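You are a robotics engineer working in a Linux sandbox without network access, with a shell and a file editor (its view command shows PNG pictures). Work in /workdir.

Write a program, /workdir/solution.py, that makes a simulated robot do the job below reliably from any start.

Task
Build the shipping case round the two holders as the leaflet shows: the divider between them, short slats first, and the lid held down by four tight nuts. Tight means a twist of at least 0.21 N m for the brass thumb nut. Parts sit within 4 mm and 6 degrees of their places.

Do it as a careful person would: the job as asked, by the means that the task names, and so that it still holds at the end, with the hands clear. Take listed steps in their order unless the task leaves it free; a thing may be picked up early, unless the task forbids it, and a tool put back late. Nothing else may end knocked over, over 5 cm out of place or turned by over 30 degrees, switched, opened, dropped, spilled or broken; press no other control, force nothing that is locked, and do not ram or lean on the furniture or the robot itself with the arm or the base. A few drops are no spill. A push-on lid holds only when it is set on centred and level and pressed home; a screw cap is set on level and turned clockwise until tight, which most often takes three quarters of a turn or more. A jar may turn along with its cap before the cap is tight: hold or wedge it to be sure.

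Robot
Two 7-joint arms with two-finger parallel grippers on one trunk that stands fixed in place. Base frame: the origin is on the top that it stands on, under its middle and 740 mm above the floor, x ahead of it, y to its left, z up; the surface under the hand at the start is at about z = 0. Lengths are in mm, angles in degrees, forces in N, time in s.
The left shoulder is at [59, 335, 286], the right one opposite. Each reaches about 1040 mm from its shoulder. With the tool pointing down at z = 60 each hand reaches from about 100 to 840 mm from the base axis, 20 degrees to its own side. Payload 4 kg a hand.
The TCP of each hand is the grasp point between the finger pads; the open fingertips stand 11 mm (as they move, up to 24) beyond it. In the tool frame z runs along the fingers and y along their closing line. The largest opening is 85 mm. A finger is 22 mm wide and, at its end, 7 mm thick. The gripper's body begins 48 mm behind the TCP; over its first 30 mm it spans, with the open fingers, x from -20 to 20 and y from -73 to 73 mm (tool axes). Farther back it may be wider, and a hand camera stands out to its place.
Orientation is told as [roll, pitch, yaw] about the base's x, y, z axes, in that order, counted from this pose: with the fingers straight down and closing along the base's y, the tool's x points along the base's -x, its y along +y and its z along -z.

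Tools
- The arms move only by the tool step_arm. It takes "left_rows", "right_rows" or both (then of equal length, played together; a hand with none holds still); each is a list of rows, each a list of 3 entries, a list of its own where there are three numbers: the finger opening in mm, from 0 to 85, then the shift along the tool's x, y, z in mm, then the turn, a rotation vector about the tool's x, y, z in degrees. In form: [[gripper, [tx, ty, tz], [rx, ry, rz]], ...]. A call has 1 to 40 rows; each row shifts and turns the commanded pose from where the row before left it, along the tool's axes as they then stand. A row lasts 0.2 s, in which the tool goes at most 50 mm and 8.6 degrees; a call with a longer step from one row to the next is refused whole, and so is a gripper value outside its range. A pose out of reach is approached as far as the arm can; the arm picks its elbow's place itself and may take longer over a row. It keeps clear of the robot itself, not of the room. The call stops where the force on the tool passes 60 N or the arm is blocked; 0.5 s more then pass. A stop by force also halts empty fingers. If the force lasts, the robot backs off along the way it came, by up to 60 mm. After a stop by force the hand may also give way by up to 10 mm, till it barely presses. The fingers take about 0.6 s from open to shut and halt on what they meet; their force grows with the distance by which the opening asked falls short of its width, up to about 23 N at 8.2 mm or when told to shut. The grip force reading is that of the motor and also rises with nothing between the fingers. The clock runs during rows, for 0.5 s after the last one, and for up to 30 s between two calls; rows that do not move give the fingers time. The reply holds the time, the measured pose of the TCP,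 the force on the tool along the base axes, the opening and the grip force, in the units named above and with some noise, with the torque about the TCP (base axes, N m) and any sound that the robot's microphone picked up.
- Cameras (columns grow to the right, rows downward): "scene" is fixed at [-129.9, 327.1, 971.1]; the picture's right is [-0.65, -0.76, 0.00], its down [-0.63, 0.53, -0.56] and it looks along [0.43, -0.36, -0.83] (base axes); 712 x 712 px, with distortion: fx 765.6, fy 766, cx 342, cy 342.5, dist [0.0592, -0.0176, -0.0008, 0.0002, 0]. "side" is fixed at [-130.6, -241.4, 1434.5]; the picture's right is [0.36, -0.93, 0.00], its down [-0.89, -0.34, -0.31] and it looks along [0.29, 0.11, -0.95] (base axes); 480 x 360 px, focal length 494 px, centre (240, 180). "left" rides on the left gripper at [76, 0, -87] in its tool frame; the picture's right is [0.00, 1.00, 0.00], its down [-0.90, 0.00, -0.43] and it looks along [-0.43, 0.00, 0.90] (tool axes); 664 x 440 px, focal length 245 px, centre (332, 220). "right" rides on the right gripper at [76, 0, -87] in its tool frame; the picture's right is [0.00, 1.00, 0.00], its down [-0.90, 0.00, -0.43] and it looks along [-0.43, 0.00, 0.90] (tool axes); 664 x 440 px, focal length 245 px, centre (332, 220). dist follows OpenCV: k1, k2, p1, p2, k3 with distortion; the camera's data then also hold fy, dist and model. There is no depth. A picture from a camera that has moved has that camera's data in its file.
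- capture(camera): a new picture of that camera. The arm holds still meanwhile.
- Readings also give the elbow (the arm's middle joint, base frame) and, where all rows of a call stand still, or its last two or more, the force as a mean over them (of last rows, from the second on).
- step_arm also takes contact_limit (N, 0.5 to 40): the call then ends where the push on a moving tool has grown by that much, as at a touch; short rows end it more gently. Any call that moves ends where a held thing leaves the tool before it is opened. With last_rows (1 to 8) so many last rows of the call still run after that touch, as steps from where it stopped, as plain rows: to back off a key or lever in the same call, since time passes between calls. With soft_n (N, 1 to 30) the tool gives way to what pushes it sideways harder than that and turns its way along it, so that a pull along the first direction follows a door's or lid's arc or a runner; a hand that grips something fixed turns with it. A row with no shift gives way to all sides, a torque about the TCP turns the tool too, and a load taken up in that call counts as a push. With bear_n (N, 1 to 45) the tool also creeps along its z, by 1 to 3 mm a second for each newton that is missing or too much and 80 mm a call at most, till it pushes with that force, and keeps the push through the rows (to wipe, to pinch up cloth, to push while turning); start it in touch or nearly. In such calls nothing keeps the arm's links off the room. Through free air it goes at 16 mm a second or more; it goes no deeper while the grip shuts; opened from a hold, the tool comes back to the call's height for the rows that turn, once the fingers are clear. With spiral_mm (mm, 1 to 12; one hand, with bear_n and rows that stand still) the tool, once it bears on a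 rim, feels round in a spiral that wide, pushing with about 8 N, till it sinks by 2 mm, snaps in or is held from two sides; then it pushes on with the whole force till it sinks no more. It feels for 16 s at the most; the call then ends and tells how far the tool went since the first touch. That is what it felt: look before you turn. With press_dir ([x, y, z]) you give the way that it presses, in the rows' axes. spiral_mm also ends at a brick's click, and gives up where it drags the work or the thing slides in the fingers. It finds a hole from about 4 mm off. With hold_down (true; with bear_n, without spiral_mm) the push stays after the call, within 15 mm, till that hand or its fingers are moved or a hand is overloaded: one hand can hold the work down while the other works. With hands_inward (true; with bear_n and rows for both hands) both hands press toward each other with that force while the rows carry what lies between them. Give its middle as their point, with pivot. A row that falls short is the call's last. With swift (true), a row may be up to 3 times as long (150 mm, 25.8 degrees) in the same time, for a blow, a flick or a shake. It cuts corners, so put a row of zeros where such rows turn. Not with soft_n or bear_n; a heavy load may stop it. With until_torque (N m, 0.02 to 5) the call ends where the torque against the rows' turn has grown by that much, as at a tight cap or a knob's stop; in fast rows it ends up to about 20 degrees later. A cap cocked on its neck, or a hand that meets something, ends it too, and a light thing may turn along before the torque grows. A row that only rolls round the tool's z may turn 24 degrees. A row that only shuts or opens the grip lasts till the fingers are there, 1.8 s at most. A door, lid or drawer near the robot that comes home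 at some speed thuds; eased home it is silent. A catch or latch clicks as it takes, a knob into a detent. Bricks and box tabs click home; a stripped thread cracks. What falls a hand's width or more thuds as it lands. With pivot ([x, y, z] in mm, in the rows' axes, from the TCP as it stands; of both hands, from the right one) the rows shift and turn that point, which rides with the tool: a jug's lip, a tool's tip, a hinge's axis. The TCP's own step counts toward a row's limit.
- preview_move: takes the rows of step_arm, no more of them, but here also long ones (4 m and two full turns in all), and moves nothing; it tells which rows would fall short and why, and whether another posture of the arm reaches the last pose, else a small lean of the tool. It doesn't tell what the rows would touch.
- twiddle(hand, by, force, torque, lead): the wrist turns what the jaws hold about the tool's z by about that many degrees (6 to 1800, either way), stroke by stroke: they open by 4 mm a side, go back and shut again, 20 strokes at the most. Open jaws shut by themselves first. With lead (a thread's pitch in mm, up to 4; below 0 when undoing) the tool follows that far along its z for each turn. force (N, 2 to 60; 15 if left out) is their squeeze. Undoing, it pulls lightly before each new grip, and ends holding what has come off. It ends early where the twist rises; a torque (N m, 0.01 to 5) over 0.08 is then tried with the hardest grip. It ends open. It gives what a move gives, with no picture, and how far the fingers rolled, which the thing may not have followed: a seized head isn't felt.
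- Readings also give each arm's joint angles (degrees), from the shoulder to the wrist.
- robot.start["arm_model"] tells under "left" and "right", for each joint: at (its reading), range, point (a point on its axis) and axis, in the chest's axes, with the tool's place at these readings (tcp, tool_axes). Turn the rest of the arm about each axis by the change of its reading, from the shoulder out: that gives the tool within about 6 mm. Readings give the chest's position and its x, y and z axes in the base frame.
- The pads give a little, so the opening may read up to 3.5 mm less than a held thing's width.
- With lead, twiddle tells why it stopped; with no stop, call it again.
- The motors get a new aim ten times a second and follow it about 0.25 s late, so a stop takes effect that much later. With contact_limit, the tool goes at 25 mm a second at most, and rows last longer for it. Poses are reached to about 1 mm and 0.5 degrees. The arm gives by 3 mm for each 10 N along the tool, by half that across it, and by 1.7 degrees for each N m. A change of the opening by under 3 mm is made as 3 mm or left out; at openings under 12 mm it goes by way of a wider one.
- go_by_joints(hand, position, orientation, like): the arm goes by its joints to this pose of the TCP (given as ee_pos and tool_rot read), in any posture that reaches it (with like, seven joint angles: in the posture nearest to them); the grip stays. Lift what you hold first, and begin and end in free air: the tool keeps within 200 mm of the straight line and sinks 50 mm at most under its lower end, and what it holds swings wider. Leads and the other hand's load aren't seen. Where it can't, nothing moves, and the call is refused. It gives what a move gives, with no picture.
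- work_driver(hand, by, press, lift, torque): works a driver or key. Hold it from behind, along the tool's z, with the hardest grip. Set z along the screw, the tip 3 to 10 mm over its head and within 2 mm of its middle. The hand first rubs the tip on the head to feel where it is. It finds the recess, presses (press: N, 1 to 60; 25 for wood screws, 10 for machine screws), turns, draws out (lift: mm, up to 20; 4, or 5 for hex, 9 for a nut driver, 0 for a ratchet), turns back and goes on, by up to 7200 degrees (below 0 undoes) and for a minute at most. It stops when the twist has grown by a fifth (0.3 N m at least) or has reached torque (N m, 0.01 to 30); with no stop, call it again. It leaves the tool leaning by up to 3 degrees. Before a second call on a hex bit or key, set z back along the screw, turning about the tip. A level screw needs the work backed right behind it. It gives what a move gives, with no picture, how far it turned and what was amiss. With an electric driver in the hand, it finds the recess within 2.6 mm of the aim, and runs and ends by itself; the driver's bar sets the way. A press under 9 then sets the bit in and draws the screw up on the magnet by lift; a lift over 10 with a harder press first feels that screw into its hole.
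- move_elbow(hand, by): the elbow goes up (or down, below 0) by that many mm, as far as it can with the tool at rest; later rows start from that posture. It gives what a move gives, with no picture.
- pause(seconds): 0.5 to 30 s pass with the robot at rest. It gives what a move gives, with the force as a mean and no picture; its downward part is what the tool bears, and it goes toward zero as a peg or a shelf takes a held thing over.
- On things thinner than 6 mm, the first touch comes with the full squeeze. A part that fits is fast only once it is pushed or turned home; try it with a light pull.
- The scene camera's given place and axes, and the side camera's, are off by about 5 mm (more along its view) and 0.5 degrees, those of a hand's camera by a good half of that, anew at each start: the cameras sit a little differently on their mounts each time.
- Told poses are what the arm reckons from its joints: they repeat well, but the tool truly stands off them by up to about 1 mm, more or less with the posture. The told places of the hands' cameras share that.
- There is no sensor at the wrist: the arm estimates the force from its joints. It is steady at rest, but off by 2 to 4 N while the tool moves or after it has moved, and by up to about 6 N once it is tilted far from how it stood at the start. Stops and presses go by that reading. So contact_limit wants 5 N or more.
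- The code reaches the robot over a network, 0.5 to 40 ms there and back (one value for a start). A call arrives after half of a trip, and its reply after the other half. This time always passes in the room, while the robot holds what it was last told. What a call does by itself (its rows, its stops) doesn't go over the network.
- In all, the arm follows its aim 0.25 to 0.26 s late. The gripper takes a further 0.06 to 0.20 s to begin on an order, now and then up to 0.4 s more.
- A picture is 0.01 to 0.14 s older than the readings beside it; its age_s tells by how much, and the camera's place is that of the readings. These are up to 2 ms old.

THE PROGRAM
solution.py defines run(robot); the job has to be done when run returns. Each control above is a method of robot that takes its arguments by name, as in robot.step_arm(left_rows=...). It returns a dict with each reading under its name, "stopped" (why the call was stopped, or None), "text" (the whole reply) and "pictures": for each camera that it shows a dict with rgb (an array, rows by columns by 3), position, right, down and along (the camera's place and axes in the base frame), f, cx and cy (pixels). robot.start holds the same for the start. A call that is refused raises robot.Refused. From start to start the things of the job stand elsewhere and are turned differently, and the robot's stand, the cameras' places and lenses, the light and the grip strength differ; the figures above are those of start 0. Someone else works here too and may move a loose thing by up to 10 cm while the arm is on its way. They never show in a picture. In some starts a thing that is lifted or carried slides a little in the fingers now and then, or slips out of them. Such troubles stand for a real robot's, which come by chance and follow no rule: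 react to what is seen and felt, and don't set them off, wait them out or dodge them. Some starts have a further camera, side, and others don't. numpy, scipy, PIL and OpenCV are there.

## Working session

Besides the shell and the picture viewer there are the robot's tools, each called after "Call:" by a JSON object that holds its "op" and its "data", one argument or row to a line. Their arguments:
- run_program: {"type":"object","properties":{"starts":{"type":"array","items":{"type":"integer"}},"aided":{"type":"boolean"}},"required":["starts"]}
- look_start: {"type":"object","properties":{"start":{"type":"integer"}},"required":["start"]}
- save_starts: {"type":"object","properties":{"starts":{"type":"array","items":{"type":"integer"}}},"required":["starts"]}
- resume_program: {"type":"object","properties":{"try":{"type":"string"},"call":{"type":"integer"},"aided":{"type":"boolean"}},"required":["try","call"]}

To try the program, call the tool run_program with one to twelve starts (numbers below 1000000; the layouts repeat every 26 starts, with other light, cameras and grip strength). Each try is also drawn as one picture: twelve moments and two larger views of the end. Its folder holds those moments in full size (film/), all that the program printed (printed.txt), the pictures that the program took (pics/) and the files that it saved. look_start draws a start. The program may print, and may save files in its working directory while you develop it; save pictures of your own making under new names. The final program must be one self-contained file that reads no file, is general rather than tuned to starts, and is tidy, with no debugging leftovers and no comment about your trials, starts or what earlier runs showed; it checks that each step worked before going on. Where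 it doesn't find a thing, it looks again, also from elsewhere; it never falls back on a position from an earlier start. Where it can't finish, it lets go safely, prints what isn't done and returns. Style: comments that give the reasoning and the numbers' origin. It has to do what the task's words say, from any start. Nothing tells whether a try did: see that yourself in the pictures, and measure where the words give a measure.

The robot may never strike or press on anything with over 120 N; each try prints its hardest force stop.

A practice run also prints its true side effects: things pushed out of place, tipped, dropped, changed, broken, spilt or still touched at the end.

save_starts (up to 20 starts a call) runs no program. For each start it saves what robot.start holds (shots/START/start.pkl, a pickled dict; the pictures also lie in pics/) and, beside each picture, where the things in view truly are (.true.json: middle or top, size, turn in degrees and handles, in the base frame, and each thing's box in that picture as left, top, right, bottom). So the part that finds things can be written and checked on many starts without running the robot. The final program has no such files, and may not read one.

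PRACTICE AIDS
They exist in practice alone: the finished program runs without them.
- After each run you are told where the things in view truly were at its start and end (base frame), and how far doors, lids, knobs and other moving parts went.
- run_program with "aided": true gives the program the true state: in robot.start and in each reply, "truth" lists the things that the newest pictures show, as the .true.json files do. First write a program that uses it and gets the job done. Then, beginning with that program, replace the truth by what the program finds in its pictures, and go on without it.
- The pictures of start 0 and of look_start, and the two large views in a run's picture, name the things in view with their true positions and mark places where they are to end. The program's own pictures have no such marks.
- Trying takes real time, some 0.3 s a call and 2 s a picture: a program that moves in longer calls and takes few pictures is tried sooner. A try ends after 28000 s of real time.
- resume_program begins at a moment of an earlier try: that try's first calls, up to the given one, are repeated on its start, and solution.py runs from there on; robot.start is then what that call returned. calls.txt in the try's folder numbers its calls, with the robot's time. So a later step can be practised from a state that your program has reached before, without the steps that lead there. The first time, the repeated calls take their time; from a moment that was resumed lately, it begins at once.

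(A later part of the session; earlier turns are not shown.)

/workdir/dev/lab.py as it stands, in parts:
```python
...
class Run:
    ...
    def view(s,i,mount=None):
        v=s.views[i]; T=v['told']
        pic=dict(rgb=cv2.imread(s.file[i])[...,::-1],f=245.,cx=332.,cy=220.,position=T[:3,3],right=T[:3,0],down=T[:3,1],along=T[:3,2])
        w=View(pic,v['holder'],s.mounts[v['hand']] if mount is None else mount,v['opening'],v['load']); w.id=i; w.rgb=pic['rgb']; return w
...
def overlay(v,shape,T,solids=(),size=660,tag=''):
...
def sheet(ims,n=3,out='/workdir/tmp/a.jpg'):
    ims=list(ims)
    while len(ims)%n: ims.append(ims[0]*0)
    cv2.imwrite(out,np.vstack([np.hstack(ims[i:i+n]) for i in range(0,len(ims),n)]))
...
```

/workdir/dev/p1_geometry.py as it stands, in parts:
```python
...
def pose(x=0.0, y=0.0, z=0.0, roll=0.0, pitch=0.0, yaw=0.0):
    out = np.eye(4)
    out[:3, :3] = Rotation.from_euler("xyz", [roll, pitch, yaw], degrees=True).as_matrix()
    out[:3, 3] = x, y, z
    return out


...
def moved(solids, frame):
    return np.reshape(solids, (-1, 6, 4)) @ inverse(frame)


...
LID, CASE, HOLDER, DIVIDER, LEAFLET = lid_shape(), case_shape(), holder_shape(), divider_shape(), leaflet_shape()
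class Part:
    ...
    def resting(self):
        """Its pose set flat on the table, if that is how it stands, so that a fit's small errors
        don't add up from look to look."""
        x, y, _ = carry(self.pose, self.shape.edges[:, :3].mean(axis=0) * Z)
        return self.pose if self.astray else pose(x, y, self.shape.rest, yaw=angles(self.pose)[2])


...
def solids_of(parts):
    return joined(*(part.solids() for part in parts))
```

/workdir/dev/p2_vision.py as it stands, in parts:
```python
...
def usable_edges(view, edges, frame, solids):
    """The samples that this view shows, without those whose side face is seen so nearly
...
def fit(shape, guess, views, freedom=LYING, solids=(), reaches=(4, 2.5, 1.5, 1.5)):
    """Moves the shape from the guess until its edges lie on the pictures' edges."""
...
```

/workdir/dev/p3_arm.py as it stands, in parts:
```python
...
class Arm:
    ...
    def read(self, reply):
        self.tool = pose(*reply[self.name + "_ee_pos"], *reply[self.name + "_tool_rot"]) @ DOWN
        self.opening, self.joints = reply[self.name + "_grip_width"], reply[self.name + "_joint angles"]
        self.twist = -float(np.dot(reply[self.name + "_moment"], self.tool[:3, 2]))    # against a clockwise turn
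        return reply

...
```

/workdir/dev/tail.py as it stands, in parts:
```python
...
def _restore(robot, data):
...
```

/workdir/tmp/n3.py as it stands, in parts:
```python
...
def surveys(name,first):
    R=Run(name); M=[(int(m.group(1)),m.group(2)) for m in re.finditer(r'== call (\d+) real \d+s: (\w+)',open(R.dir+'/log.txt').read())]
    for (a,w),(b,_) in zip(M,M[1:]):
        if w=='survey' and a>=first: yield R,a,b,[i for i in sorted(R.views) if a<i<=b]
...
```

```bash
cd /workdir && cat dev/tail.py && cat dev/lab.py && cat dev/build.py && cat dev/ed.py && cat dev/lg
```

```text
# ================================================================ debugging (dev builds only)
import pickle, time, traceback, os, base64
_LOG = open("log.txt", "w"); _FITS = []; _VIEWS = []; _T0 = time.time()
_SHAPES = {s.name: s for s in globals().values() if isinstance(s, Shape)}
_SHAPES.update(nut1=NUT_SHAPES[1], nut2=NUT_SHAPES[2]); _KEY = {id(s): k for k, s in _SHAPES.items()}
def _nm(s): return _KEY.get(id(s), s.name)
def _say(*a):
    print(*a, file=_LOG); _LOG.flush()
def _fmt(T, tool=False):
    return "(%.1f %.1f %.1f | %.1f %.1f %.1f)" % (*T[:3, 3], *angles(T @ DOWN if tool else T))

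class _Proxy:
    def __init__(s, robot, n):
        s._r, s.n, s.start, s.Refused, s.t = robot, n, robot.start, robot.Refused, 0
    def __getattr__(s, name):
        def call(**kw):
            s.n += 1; t0 = time.time()
            try: out = getattr(s._r, name)(**kw)
            except s.Refused as e: _say("#%d REFUSED %s" % (s.n, name), str(e)[:300]); raise
            if name == "capture": return out
            if name == "preview_move": _say("#%d preview" % s.n, out["text"][:600]); return out
            h = kw.get("hand") or ("left" if "left_rows" in kw else "right")
            s.t = out["time"]
            extra = [l for l in out["text"].split("\n") if l.startswith("heard") or (name != "step_arm" and not l.startswith(("left", "right", "chest", "time")))]
            _say("#%d t%.1f r%.1f %s %s" % (s.n, s.t, time.time() - t0, name, h), {k: (len(v) if k.endswith("rows") else np.round(v, 1).tolist() if isinstance(v, list) else v) for k, v in kw.items() if k != "hand"}, out[h + "_ee_pos"], out[h + "_tool_rot"],
                 "F", out[h + "_ft_force"], "M", out[h + "_moment"], "w", out[h + "_grip_width"], "g%.0f" % out[h + "_gripper_force"], "q", np.round(out[h + "_joint angles"]).astype(int).tolist(), (out["stopped"] or "")[:150], extra or "")
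            return out
        return call

_look = Arm.look
def _look2(self):
    v = _look(self); v.id = self.robot.n
    _VIEWS.append(dict(id=v.id, hand=self.name, told=v.told, holder=self.holder, mount=self.mount.copy(), opening=v.opening, load=v.load))
    return v
Arm.look = _look2
_fit = fit; _quiet = [0]; _steady = [0]
def fit(shape, guess, views, *a, **k):
    p = _fit(shape, guess, views, *a, **k)
    if not _quiet[0] and shape.name != "hole":
        inh = bool(np.allclose(views[0].tool, np.eye(4)))
        if inh and a[0] is STEADY: _steady[0] = len(_FITS)
        _FITS.append(dict(shape=_nm(shape), guess=guess, pose=p.pose, support=p.support, views=[v.id for v in views], in_hand=inh, a=a, k=k))
        if not (inh and a[0] is SLID and not np.allclose(guess, _FITS[_steady[0]]["guess"])): _say("   fit%d" % (len(_FITS) - 1), _nm(shape), "hand" if inh else "", [v.id for v in views], _fmt(p.pose), "moved", np.round(untwist(inverse(guess) @ p.pose), 1).tolist(), "s%.2f" % p.support)
    return p
_detect = detect
def detect(shape, *a, **k):
    _quiet[0] += 1; t = time.time()
    try: ps = _detect(shape, *a, **k)
    finally: _quiet[0] -= 1
    _say("   detect", shape[0].shape.name if shape else "nothing", "%.1fs" % (time.time() - t), *[_nm(p.shape)[3:4].strip("rgdi") + _fmt(p.pose) + "s%.2f" % p.support for p in ps])
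    return ps
_detect_astray = detect_astray
def detect_astray(shape, *a, **k):
    _quiet[0] += 1; t = time.time()
    try: ps = _detect_astray(shape, *a, **k)
    finally: _quiet[0] -= 1
    _say("   astray", shape.name, "%.1fs" % (time.time() - t), *[_fmt(p.pose) + "s%.2f" % p.support for p in ps])
    return ps
_plan = Job.plan
def _plan2(self, step):
    t = time.time(); p = _plan(self, step)
    _say("   plan %.1fs cost %.1f" % (time.time() - t, p.cost), p.arm.name, _nm(p.part.shape), "ASTRAY" if p.part.astray else "", _fmt(p.part.pose), "tool", _fmt(p.part.pose @ p.grasp, True), "w%.0f o%.0f" % (p.width, p.opening),
         "MEET " + _fmt(p.meeting[0], True) + _fmt(p.meeting[0] @ inverse(p.grasp) @ p.meeting[1], True) if p.meeting else "")
    return p
Job.plan = _plan2
_in_place = Job.in_place
def _in_place2(self, step, views):
    _quiet[0] += len(views) > 1
    try: r = _in_place(self, step, views)
    finally: _quiet[0] -= len(views) > 1
    if len(views) > 1: _say("   in_place", step.shape.name, r)
    return r
Job.in_place = _in_place2
_calibrate = calibrate
def calibrate(views):
    m = _calibrate(views); _say("   calibrate", np.round(m[0], 2), m[1]); return m
_find_case = Job.find_case
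def _find_case2(self, views):
    _quiet[0] += 1
    try: _find_case(self, views)
    finally: _quiet[0] -= 1
    _say("   case", _fmt(self.case.pose), "s%.2f" % self.case.support)
Job.find_case = _find_case2
_misfit = Job.misfit
def _misfit2(self, *a):
    m = _misfit(self, *a); _say("   misfit %.2f" % m[0], np.round(m[1], 1)); return m
Job.misfit = _misfit2
_ll = Job.locate_load
def _ll2(self, arm):
    v = _ll(arm)
    if not np.allclose(arm.load.pose, _FITS[_steady[0]]["pose"]): _say("   SLID to", _fmt(arm.load.pose), "s%.2f" % arm.load.support)
    return v
Job.locate_load = _ll2
_tinit = Trouble.__init__
def _tinit2(self, *a):
    _tinit(self, *a); _say("!! TROUBLE", *a)
Trouble.__init__ = _tinit2

def _pp(p): return p and (p.shape.name, p.pose, p.support)
def _up(p): return p and Part(_SHAPES[p[0]], p[1], p[2])
class _P(pickle.Pickler):
    def persistent_id(s, o):
        if isinstance(o, Shape): return "S" + _nm(o)
        if isinstance(o, _Proxy): return "robot"
    def reducer_override(s, o):
        if type(o).__name__ in ("Job", "Arm", "Part", "Step", "Tightening") and not isinstance(o, type): return (dict, (), None, None, iter([("__c", type(o).__name__), *vars(o).items()]))
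        return NotImplemented
def _dump(job):
    import io; f = io.BytesIO(); _P(f).dump(job); return f.getvalue()
def _restore(robot, data):
    import io
    class U(pickle.Unpickler):
        def persistent_load(s, k): return robot if k == "robot" else _SHAPES[k[1:]]
    memo = {}
    def build(o):
        if isinstance(o, list): return [build(x) for x in o]
        if isinstance(o, dict) and "__c" in o:
            if id(o) not in memo:
                c = globals()[o["__c"]]; memo[id(o)] = n = c.__new__(c); vars(n).update({k: build(v) for k, v in o.items() if k != "__c"})
            return memo[id(o)]
        return o
    raw = U(io.BytesIO(data)).load(); job = build(raw); job.setbacks = 0
    if robot:
        for arm in job.arms: arm.read(robot.start)
    return job
_STATES = {}
def _mark(job, what):
    n = job.arms[0].robot.n; _STATES[n] = _dump(job)
    _say("== call %d real %.0fs:" % (n, time.time() - _T0), what)
def _marked(name):
    f = getattr(Job, name)
    def g(self, *a, **k):
        _mark(self, "%s, %d steps left, next %s" % (name, len(self.steps), getattr(self.steps[0].shape, "name", "tighten") if self.steps else "")); return f(self, *a, **k)
    setattr(Job, name, g)
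for _n in ("put_in", "survey", "insert", "tighten", "hand_over"):
    if hasattr(Job, _n): _marked(_n)

_RESUME = None
def experiment(job): job.run()
#EXPERIMENT
def run(robot):
    job = None
    try:
        if _RESUME:
            n, d = pickle.loads(base64.b64decode(_RESUME)); proxy = _Proxy(robot, n); job = _restore(proxy, d)
        else:
            proxy = _Proxy(robot, 0); job = Job(proxy)
        experiment(job)
    except Exception:
        traceback.print_exc(); _say(traceback.format_exc())
    finally:
        if job: _mark(job, "end")
        pickle.dump(dict(fits=_FITS, views=_VIEWS, states=_STATES), open("log.pkl", "wb"))
        print("end: real %.0f s, robot %.0f s, %d calls, %d steps left" % (time.time() - _T0, proxy.t, proxy.n, len(job.steps)))
"""offline helpers: R=Run(8); R.view(id), R.show([fit numbers])"""
import pickle,glob,json,sys,time
exec(''.join(open('/workdir/dev/'+f).read() for f in ('p1_geometry.py','p2_vision.py','p3_arm.py','p4_job.py')))
np.set_printoptions(suppress=True,precision=2,linewidth=200)
SH={s.name:s for s in list(globals().values()) if isinstance(s,Shape)}
SH.update(nut1=NUT_SHAPES[1],nut2=NUT_SHAPES[2])
def fmt(T): return "(%.1f %.1f %.1f | %.1f %.1f %.1f)" % (*T[:3, 3], *angles(T))
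class Run:
    def __init__(s,n):
        n,_,st=str(n).partition('_'); s.dir=glob.glob(f'/workdir/runs/{int(n):03d}_start'+(st or '*'))[0]; d=pickle.load(open(s.dir+'/log.pkl','rb'))
        s.fits,s.states=d['fits'],d['states']; s.views={v['id']:v for v in d['views']}
        s.mounts={}
        for v in d['views']: s.mounts[v['hand']]=v['mount']
        s.files=sorted(glob.glob(s.dir+'/pics/*.png'),key=lambda f:int(f.split('/')[-1].split('_')[0]))
        s.files=[f for f in s.files if not f.split('/')[-1].startswith('000')][-len(s.views):]
        s.file=dict(zip(sorted(s.views),s.files))
    def view(s,i,mount=None):
        v=s.views[i]; T=v['told']
        pic=dict(rgb=cv2.imread(s.file[i])[...,::-1],f=245.,cx=332.,cy=220.,position=T[:3,3],right=T[:3,0],down=T[:3,1],along=T[:3,2])
        w=View(pic,v['holder'],s.mounts[v['hand']] if mount is None else mount,v['opening'],v['load']); w.id=i; w.rgb=pic['rgb']; return w
    def fit_views(s,k):
        f=s.fits[k]; return [s.view(i).in_hand() if f['in_hand'] else s.view(i) for i in f['views']]
    def refit(s,k,**kw):
        f=s.fits[k]; return fit(SH[f['shape']],f['guess'],s.fit_views(k),*f['a'],**{**f['k'],**kw})
    def draw(s,k,which=-1,size=660,part=None):
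        f=s.fits[k]; solids=f['k'].get('solids',f['a'][1] if len(f['a'])>1 else ())
        return overlay(s.fit_views(k)[which],SH[f['shape']],f['pose'] if part is None else part.pose,solids,size,'fit%d'%k)
def overlay(v,shape,T,solids=(),size=660,tag=''):
    rows=usable_edges(v,shape.edges,T,solids)
    if not len(rows): return cv2.resize(v.rgb[...,::-1],(size,size))
    _,px,n=trace(v,rows,T); off,st=find_steps(v,px,n,1.5)
    c=(px.min(0)+px.max(0))/2; h=max((px.max(0)-px.min(0)).max()/2+15,40); z=size/2/h
    M=np.array([[z,0,size/2-z*c[0]],[0,z,size/2-z*c[1]]]); im=cv2.warpAffine(np.ascontiguousarray(v.rgb[...,::-1]),M,(size,size),flags=cv2.INTER_CUBIC)
    for p,o,t in zip(px,off,st):
        q=M@np.r_[p,1]; cv2.circle(im,tuple(int(a*16) for a in q),24,(0,255,0) if t>5 and abs(o)<.7 else (0,0,255) if t>5 else (255,0,0),-1,cv2.LINE_AA,4)
    cv2.putText(im,'%s v%d'%(tag,v.id),(5,20),0,.6,(0,255,255),2); return im
def sheet(ims,n=3,out='/workdir/tmp/a.jpg'):
    ims=list(ims)
    while len(ims)%n: ims.append(ims[0]*0)
    cv2.imwrite(out,np.vstack([np.hstack(ims[i:i+n]) for i in range(0,len(ims),n)]))
if __name__=='__main__':
    R=Run(sys.argv[1])
    if sys.argv[2]=='v':
        ims=[]
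        for i in map(int,sys.argv[3:]):
            im=cv2.imread(R.file[i]); cv2.putText(im,str(i),(5,25),0,.8,(0,0,255),2); ims.append(im)
        sheet(ims,min(3,len(ims)) if len(ims)!=4 else 2)
    else: sheet([R.draw(*map(int,k.split(':'))) for k in sys.argv[2:]],min(3,len(sys.argv)-2))
"""build.py [final | debug [RUN CALL] [exp=FILE]]"""
import sys, pickle, base64, glob
d='/workdir/dev/'
src=''.join(open(d+f).read() for f in ('p1_geometry.py','p2_vision.py','p3_arm.py','p4_job.py'))
args=[a for a in sys.argv[1:] if '=' not in a]; opts=dict(a.split('=') for a in sys.argv[1:] if '=' in a)
if args and args[0]=='debug':
    tail=open(d+'tail.py').read()
    if len(args)>2:
        S=pickle.load(open(glob.glob('/workdir/runs/%03d_start%s/log.pkl'%(int(args[1].partition('_')[0]),args[1].partition('_')[2] or '*'))[0],'rb'))['states']; n=int(args[2])
        tail=tail.replace('_RESUME = None','_RESUME = %r'%base64.b64encode(pickle.dumps((n,S[n]))))
    if 'exp' in opts: tail=tail.replace('#EXPERIMENT',''.join(open(d+f).read() for f in opts['exp'].split(',')))
    src+=tail
open('/workdir/solution.py','w').write(src)
compile(src,'solution.py','exec'); print(len(src.split('\n')),'lines')
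class Ed:
    def __init__(s,p): s.p='/workdir/dev/'+p; s.s=open(s.p).read()
    def sub(s,a,b):
        assert s.s.count(a)==1,(s.s.count(a),a); s.s=s.s.replace(a,b); return s
    def between(s,a,b,new):
        i=s.s.index(a); j=s.s.index(b,i) if b else len(s.s); s.s=s.s[:i]+new+s.s[j:]; return s
    def save(s): open(s.p,'w').write(s.s)
#!/bin/bash
# lg RUN_START PATTERN BEFORE AFTER [max]
r=${1%_*}; s=${1#*_}
grep -m ${5:-99} -B$3 -A$4 -- "$2" /workdir/runs/$(printf %03d $r)_start$s/log.txt | sed -E "s/ M \[[^]]*\]//; s/step_arm //; s/'(left|right)_rows': //; s/'contact_limit': /cl/; s/; the commanded pose.*//; s/ r[0-9.]+ / /" | cut -c1-${W:-210}
```

```bash
cd /workdir && for s in 39 41 42 43 31 37 44; do echo "--- $s"; grep -E "   case |TROUBLE|~~|== call.*survey|detect nut" runs/029_start$s/log.txt | cut -c1-200 | tail -32; done; cat dev/fallen.py | head -40; cat tmp/n3.py
```

```text
--- 39
   case (404.1 -59.4 -1.2 | 0.1 0.1 -0.1) s0.64
   detect nut 0.2s (393.0 -455.8 -0.6 | 0.0 -0.0 0.0)s0.98 (366.9 -546.0 -0.6 | 0.0 0.0 -0.0)s0.86
== call 451 real 1009s: survey, 4 steps left, next nut
   case (404.7 -60.7 -0.7 | -0.1 0.1 -0.3) s0.71
   detect nut 0.6s (393.3 -455.8 -0.1 | 0.0 -0.0 -0.0)s0.98 (367.2 -545.8 0.1 | 0.0 -0.0 0.0)s0.84
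== call 464 real 1035s: survey, 4 steps left, next nut
!! TROUBLE the case wasn't found
== call 477 real 1062s: survey, 4 steps left, next nut
   case (405.2 -60.2 -0.6 | -0.2 -0.1 0.1) s0.53
   detect nut 0.5s (534.2 254.7 -1.5 | 0.0 0.0 0.0)s0.73 (591.0 206.0 -1.4 | -0.0 0.0 0.0)s0.63
~~ will drop nut after rows 20
~~ dropping near (393.5 -323.2 68.2 | 0.0 0.1 179.9)
!! TROUBLE the nut slipped out of the fingers
== call 502 real 1126s: survey, 4 steps left, next nut
   case (404.4 -61.6 -0.3 | -0.3 -0.0 -0.2) s0.62
   detect nut 1.2s (391.6 -327.0 0.2 | 0.0 0.0 -0.0)s0.86 (366.6 -545.4 0.6 | 0.0 0.0 0.0)s0.82
== call 526 real 1181s: survey, 4 steps left, next nut
   case (405.5 -59.7 0.7 | -0.2 -0.1 -0.0) s0.53
   detect nut 0.4s (589.7 206.3 -0.4 | 0.0 0.0 -0.0)s0.72 (534.2 254.6 0.1 | -0.0 -0.0 0.0)s0.65
~~ will drop nut after rows 78
~~ will drop nut after rows 73
~~ will drop nut after rows 18
~~ dropping near (412.5 206.1 67.9 | -0.1 0.3 39.6)
!! TROUBLE the nut slipped out of the fingers
== call 621 real 1451s: survey, 1 steps left, next nut
!! TROUBLE the case wasn't found
== call 645 real 1499s: survey, 1 steps left, next nut
   case (404.7 -60.2 0.5 | -0.1 -0.2 -0.8) s0.52
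   detect nut 0.9s (421.9 206.9 0.0 | -0.0 -0.0 0.0)s0.78
== call 669 real 1549s: survey, 1 steps left, next nut
   case (404.0 -61.1 0.0 | -0.2 0.3 -0.5) s0.74
   detect nut 0.0s
--- 41
!! TROUBLE the nut slipped out of the fingers
== call 773 real 1846s: survey, 1 steps left, next nut
   case (405.0 -110.3 -0.3 | -0.0 0.1 0.1) s0.78
   detect nut 0.4s
== call 797 real 1893s: survey, 1 steps left, next nut
   case (404.6 -111.7 0.6 | -0.3 -0.0 -0.2) s0.89
   detect nut 0.0s
   detect nut 0.1s
!! TROUBLE no nut can be had
== call 810 real 1923s: survey, 1 steps left, next nut
   case (404.4 -111.4 0.4 | -0.2 -0.1 -0.3) s0.82
   detect nut 0.0s
== call 822 real 1948s: survey, 1 steps left, next nut
   case (404.9 -111.3 -0.3 | -0.3 -0.1 -0.1) s0.73
   detect nut 0.0s
   detect nut 0.4s
!! TROUBLE no nut can be had
== call 845 real 1998s: survey, 1 steps left, next nut
   case (404.9 -110.5 0.1 | -0.1 0.0 0.1) s0.77
   detect nut 0.1s
   detect nut 0.4s
== call 869 real 2050s: survey, 1 steps left, next nut
   case (403.7 -111.3 0.6 | -0.2 0.1 -0.4) s0.81
   detect nut 0.0s (600.3 14.6 -0.1 | -0.0 -0.0 0.0)s0.62
!! TROUBLE no nut can be had
== call 882 real 2079s: survey, 1 steps left, next nut
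   case (488.9 -207.6 -0.0 | -0.0 -0.0 -0.1) s1.00
   detect nut 0.0s
== call 892 real 2104s: survey, 1 steps left, next nut
!! TROUBLE the case wasn't found
== call 917 real 2141s: survey, 1 steps left, next nut
!! TROUBLE the case wasn't found
--- 42
~~ will drop nut after rows 29
~~ dropping near (400.3 139.6 66.8 | 0.0 -0.2 -180.0)
!! TROUBLE the nut slipped out of the fingers
== call 497 real 1086s: survey, 3 steps left, next nut
   case (400.3 -111.4 0.5 | -0.2 -0.1 -1.5) s0.64
   detect nut 2.0s (366.8 118.8 0.2 | -0.0 -0.0 0.0)s0.89 (595.3 231.2 -0.6 | 0.0 -0.0 0.0)s0.77
~~ will drop nut after rows 15
~~ dropping near (449.7 231.1 66.6 | 0.5 -0.3 20.2)
!! TROUBLE the nut slipped out of the fingers
== call 555 real 1224s: survey, 2 steps left, next nut
   case (401.9 -111.4 0.2 | -0.4 -0.1 -1.0) s0.61
   detect nut 1.0s (448.2 233.0 -0.2 | -0.0 0.0 -0.0)s0.81
!! TROUBLE no nut can be had
== call 601 real 1337s: survey, 1 steps left, next nut
   case (401.0 -111.7 -0.7 | -0.1 0.1 -1.5) s0.67
   detect nut 0.9s
!! TROUBLE no nut can be had
== call 613 real 1360s: survey, 1 steps left, next nut
   case (508.6 -160.2 -0.0 | 0.0 -0.0 88.9) s0.67
   detect nut 0.0s
== call 625 real 1384s: survey, 1 steps left, next nut
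   case (420.3 -230.6 0.3 | 0.0 0.0 -2.3) s0.51
   detect nut 0.0s
!! TROUBLE no nut can be had
== call 638 real 1410s: survey, 1 steps left, next nut
!! TROUBLE the case wasn't found
== call 648 real 1430s: survey, 1 steps left, next nut
!! TROUBLE the case wasn't found
== call 660 real 1455s: survey, 1 steps left, next nut
!! TROUBLE the case wasn't found
== call 672 real 1477s: survey, 1 steps left, next nut
!! TROUBLE the case wasn't found
--- 43
== call 681 real 1654s: survey, 1 steps left, next nut
   case (404.9 77.0 0.5 | -0.1 -0.0 0.4) s0.69
   detect nut 0.1s
!! TROUBLE no nut can be had
== call 706 real 1709s: survey, 1 steps left, next nut
   case (404.6 78.5 -0.3 | 0.2 0.1 0.3) s0.74
   detect nut 0.2s
== call 728 real 1756s: survey, 1 steps left, next nut
   case (405.0 77.2 0.7 | -0.1 0.1 0.1) s0.59
   detect nut 0.0s
!! TROUBLE no nut can be had
== call 753 real 1806s: survey, 1 steps left, next nut
   case (404.2 76.7 0.2 | -0.1 -0.0 -0.1) s0.54
   detect nut 0.0s
== call 777 real 1865s: survey, 1 steps left, next nut
   case (404.9 78.2 0.2 | 0.2 0.0 0.4) s0.73
   detect nut 0.1s
!! TROUBLE no nut can be had
== call 802 real 1916s: survey, 1 steps left, next nut
   case (405.1 79.5 0.1 | 0.5 -0.2 0.6) s0.58
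   detect nut 0.1s
== call 826 real 1957s: survey, 1 steps left, next nut
   case (404.5 77.0 0.4 | -0.1 0.1 0.1) s0.67
   detect nut 0.0s
!! TROUBLE no nut can be had
== call 849 real 2003s: survey, 1 steps left, next nut
   case (404.6 77.0 0.3 | 0.1 0.0 -0.1) s0.66
   detect nut 0.0s
== call 873 real 2049s: survey, 1 steps left, next nut
   case (404.7 78.7 -0.3 | 0.3 0.1 0.5) s0.72
   detect nut 0.1s
!! TROUBLE no nut can be had
--- 31
== call 614 real 1408s: survey, 1 steps left, next nut
   case (404.7 -10.5 -0.4 | 0.1 0.0 -0.3) s0.83
   detect nut 0.0s
!! TROUBLE no nut can be had
== call 627 real 1435s: survey, 1 steps left, next nut
   case (404.7 -10.5 -0.6 | 0.1 -0.0 -0.2) s0.91
   detect nut 0.0s
== call 637 real 1454s: survey, 1 steps left, next nut
   case (404.7 -9.2 -0.0 | -0.0 -0.1 -0.0) s0.89
   detect nut 0.3s
!! TROUBLE no nut can be had
== call 650 real 1482s: survey, 1 steps left, next nut
   case (403.4 -8.9 0.1 | 0.1 0.0 -0.5) s0.70
   detect nut 0.4s
== call 662 real 1506s: survey, 1 steps left, next nut
   case (404.8 -10.6 -0.3 | 0.1 -0.1 -0.4) s0.82
   detect nut 0.0s
!! TROUBLE no nut can be had
== call 675 real 1534s: survey, 1 steps left, next nut
   case (404.7 -9.8 -0.8 | 0.2 0.1 -0.2) s0.80
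   detect nut 0.1s
== call 687 real 1561s: survey, 1 steps left, next nut
   case (404.4 -9.4 -0.0 | -0.1 -0.0 -0.0) s0.69
   detect nut 0.2s
!! TROUBLE no nut can be had
== call 698 real 1583s: survey, 1 steps left, next nut
   case (404.0 -9.1 0.0 | -0.0 0.1 -0.2) s0.83
   detect nut 0.3s
== call 710 real 1609s: survey, 1 steps left, next nut
   case (404.7 -10.5 -0.5 | 0.1 0.0 -0.2) s0.87
   detect nut 0.0s
!! TROUBLE no nut can be had
--- 37
== call 703 real 1630s: survey, 1 steps left, next nut
   case (399.1 -102.9 -0.8 | -0.1 -0.0 -1.2) s0.83
   detect nut 0.0s
!! TROUBLE no nut can be had
== call 716 real 1660s: survey, 1 steps left, next nut
   case (398.9 -103.4 -0.0 | -0.1 -0.0 -1.3) s0.87
   detect nut 0.0s
== call 726 real 1682s: survey, 1 steps left, next nut
   case (398.6 -103.2 -0.6 | -0.2 -0.1 -1.5) s0.54
   detect nut 0.9s
!! TROUBLE no nut can be had
== call 751 real 1730s: survey, 1 steps left, next nut
   case (393.7 -105.3 -0.3 | -0.0 -0.0 -4.2) s0.61
   detect nut 1.3s
== call 775 real 1783s: survey, 1 steps left, next nut
   case (393.2 -105.8 -0.5 | -0.0 -0.0 -4.5) s0.57
   detect nut 0.0s
!! TROUBLE no nut can be had
== call 788 real 1815s: survey, 1 steps left, next nut
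   case (398.3 -102.1 -1.8 | 0.1 -0.1 -1.5) s0.81
   detect nut 0.0s
== call 800 real 1840s: survey, 1 steps left, next nut
   case (398.8 -102.4 -0.1 | 0.0 -0.1 -1.5) s0.61
   detect nut 0.2s
!! TROUBLE no nut can be had
== call 823 real 1886s: survey, 1 steps left, next nut
   case (398.8 -102.9 -0.8 | -0.1 -0.1 -1.5) s0.55
   detect nut 0.7s
== call 847 real 1935s: survey, 1 steps left, next nut
   case (399.0 -103.5 0.1 | -0.2 -0.1 -1.4) s0.87
   detect nut 0.0s
!! TROUBLE no nut can be had
--- 44
   detect nut 0.4s (379.3 -565.0 1.6 | -0.1 -0.0 0.0)s0.87 (372.3 -506.8 1.0 | -0.0 -0.0 0.0)s0.86
== call 428 real 891s: survey, 4 steps left, next nut
   case (396.4 -107.5 -0.9 | -0.4 -0.1 -0.3) s0.76
   detect nut 0.3s (372.6 -507.1 0.7 | -0.0 -0.0 0.0)s1.00 (379.5 -565.5 0.4 | -0.0 0.0 0.0)s0.98
== call 441 real 918s: survey, 4 steps left, next nut
   case (395.9 -106.7 0.0 | -0.2 -0.2 -0.4) s0.85
   detect nut 0.5s (410.0 173.8 -0.3 | 0.0 0.0 -0.0)s1.00 (559.9 193.2 0.2 | -0.0 -0.0 -0.0)s0.95
~~ will drop nut after rows 78
~~ will drop nut after rows 17
~~ dropping near (380.0 -421.0 67.7 | -0.2 0.1 160.0)
!! TROUBLE the nut slipped out of the fingers
== call 489 real 1037s: survey, 3 steps left, next nut
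   case (396.2 -107.6 -1.4 | -0.4 -0.2 -0.2) s0.67
   detect nut 0.8s 2(416.9 -398.5 0.0 | 0.0 -0.0 0.0)s0.85
~~ will drop nut after rows 61
!! TROUBLE the nut slipped out of the fingers
== call 545 real 1201s: survey, 2 steps left, next nut
   case (396.1 -107.0 -0.0 | -0.4 -0.1 -0.3) s0.74
   detect nut 2.0s (394.2 122.3 -0.0 | -0.0 0.0 -0.0)s0.98
!! TROUBLE the nut slipped out of the fingers
== call 603 real 1337s: survey, 1 steps left, next nut
   case (396.9 -107.0 -1.2 | -0.4 -0.2 -0.5) s0.77
   detect nut 0.6s 2(416.9 -398.0 0.1 | 0.0 -0.0 -0.0)s0.88
~~ will drop nut after rows 54
~~ dropping near (471.5 -214.5 249.2 | 0.3 0.0 -97.2)
!! TROUBLE the nut slipped out of the fingers
== call 670 real 1549s: survey, 1 steps left, next nut
   case (397.1 -106.9 -1.1 | -0.3 -0.2 -0.4) s0.70
   detect nut 0.6s (482.9 -321.0 0.3 | -0.0 -0.0 -0.0)s0.88
== call 694 real 1596s: survey, 1 steps left, next nut
   case (396.4 -106.8 -0.0 | -0.2 -0.1 -0.5) s0.85
   detect nut 0.0s
exec(open('/workdir/dev/lab.py').read().split("if __name__")[0])
import io,re
_tail=open('/workdir/dev/tail.py').read()
_SHAPES=SH
exec(_tail[_tail.index('def _restore'):_tail.index('_STATES = {}')])
def cases(run=23,starts=(0,1,3,4,5,6,8,9)):
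    for s in starts:
        R=Run(f'{run}_{s}'); L=open(R.dir+'/log.txt').read().split('\n'); shape=None; first=None
        for l in L:
            m=re.match(r'!! TROUBLE the (.*) slipped',l)
            if m: shape=m.group(1)
            m=re.match(r'== call (\d+) .*: survey,',l)
            if m: first=int(m.group(1))
            m=re.match(r'== call (\d+) .*: surveyed',l)
            if m and shape:
                n=int(m.group(1)); yield R,s,n,SH[shape],[i for i in sorted(R.views) if first<i<=n]; shape=None
exec(open('/workdir/dev/fallen.py').read())
def surveys(name,first):
    R=Run(name); M=[(int(m.group(1)),m.group(2)) for m in re.finditer(r'== call (\d+) real \d+s: (\w+)',open(R.dir+'/log.txt').read())]
    for (a,w),(b,_) in zip(M,M[1:]):
        if w=='survey' and a>=first: yield R,a,b,[i for i in sorted(R.views) if a<i<=b]
if __name__=='__main__':
 for name,first in [a.split(':') for a in sys.argv[1:]]:
  for R,a,b,ids in surveys(name,int(first)):
    job=_restore(None,R.states[b]); views=[R.view(i) for i in ids]; arm=[x for x in job.arms if x.name==R.views[ids[0]]['hand']][0]
    if not job.lid_is_on(): continue
    job.loose=[]; t=time.time(); job.find_parts(arm,views); n=len(job.loose); job.find_strays(views)
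    print(name,a,arm.name,len(ids),'%.1fs'%(time.time()-t),*['%d%s s%.2f'%(NUT_SHAPES.index(p.shape),fmt(p.pose),p.support) for p in job.loose],flush=True)
    if 0:
      for p in job.loose: print('      ',[ '%.2f@%.1f'%((q:=fit(s,p.resting(),views,reaches=FAR)).support,q.pose[2,3]) for s in NUT_SHAPES],end='')
      print()
```

```bash
cd /workdir && cat > tmp/c1.py <<'E'
import re,glob,collections,numpy as np
D=collections.defaultdict(list)
for f in sorted(glob.glob('runs/0[2-3][0-9]_start*/log.txt')):
    n=int(f.split('/')[1][:3])
    if n<23: continue
    nxt=None
    for l in open(f):
        m=re.match(r'== call (\d+) .*survey, (\d+) steps left, next (.*)',l)
        if m: nxt=(m.group(3),int(m.group(2)),int(m.group(1)))
        m=re.match(r'   case .*s([\d.]+)',l)
        if m and nxt: D[nxt[0]].append((float(m.group(1)),f.split('/')[1],nxt[2]))
        if "case wasn't found" in l and nxt: D[nxt[0]].append((0,f.split('/')[1],nxt[2]))
for k,v in D.items():
    v.sort(); print(k,len(v),np.percentile([a[0] for a in v],[0,5,25,50]).round(2),v[:6])
E
python3 tmp/c1.py; grep -c "case isn't where" runs/02[3-9]*/log.txt runs/03*/log.txt | grep -v ":0"
```

```text
divider 107 [0.58 0.65 0.7  0.72] [(0.58, '032_start39', 0), (0.61, '029_start39', 0), (0.62, '025_start23', 0), (0.62, '033_start31', 84), (0.63, '029_start42', 13), (0.65, '023_start6', 0)]
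holder 52 [0.53 0.56 0.62 0.7 ] [(0.53, '023_start4', 96), (0.55, '023_start4', 151), (0.55, '023_start6', 176), (0.56, '023_start0', 133), (0.57, '023_start9', 170), (0.58, '023_start6', 102)]
short slat 25 [0.56 0.6  0.65 0.7 ] [(0.56, '029_start39', 220), (0.6, '029_start42', 120), (0.62, '029_start44', 142), (0.64, '025_start24', 187), (0.64, '025_start7', 207), (0.64, '029_start39', 260)]
long slat 15 [0.58 0.62 0.68 0.73] [(0.58, '029_start39', 166), (0.63, '025_start7', 164), (0.64, '025_start17', 371), (0.65, '024_start0', 297), (0.71, '025_start17', 169), (0.72, '025_start19', 234)]
nut 166 [0.   0.5  0.67 0.73] [(0, '029_start39', 464), (0, '029_start39', 621), (0, '029_start41', 892), (0, '029_start41', 917), (0, '029_start42', 638), (0, '029_start42', 648)]
lid 3 [0.64 0.64 0.64 0.65] [(0.64, '029_start43', 428), (0.65, '025_start2', 490), (0.82, '025_start19', 380)]
runs/025_start22/log.txt:1
```

```bash
cd /workdir && python3 dev/lab.py 29_42 v 640 642 644 646 2>&1 | tail -3; python3 - <<'E'
exec(open('/workdir/tmp/n3.py').read().split("if __name__")[0])
for R,a,b,ids in surveys('29_42',600): print(a,b,ids)
E
```

```text
601 613 [603, 605, 607, 609, 611, 613]
613 625 [615, 617, 619, 621, 623, 625]
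625 638 [628, 630, 632, 634, 636, 638]
638 648 [640, 642, 644, 646, 648]
648 660 [650, 652, 654, 656, 658, 660]
660 672 [662, 664, 666, 668, 670, 672]
672 685 [674, 676, 678, 680, 682, 684]
```

```bash
cd /workdir && cat > tmp/c2.py <<'E'
exec(open('/workdir/tmp/n3.py').read().split("if __name__")[0])
name,first=sys.argv[1].split(':')
R,a,b,ids=next(surveys(name,int(first)))
job=_restore(None,R.states[a]); views=[R.view(i) for i in ids]
g=job.case.resting() if job.case else _restore(None,R.states[b]).case.resting()
if len(sys.argv)>2: g=pose(*map(float,sys.argv[2].split(',')))
sol=moved(solids_of(job.built),g)
p=fit(CASE,g,views,solids=sol); print(fmt(p.pose),p.support,[len(usable_edges(v,CASE.edges,p.pose,sol)) for v in views])
sheet([overlay(v,CASE,p.pose,sol,600) for v in views[:6]])
E
python3 tmp/c2.py 29_42:613 401,-111.6,0,0,0,-1.4
```

```text
(402.5 -110.5 0.1 | 0.0 -0.0 -1.0) 0.5966386554621849 [27, 0, 13, 27, 25, 26]
```

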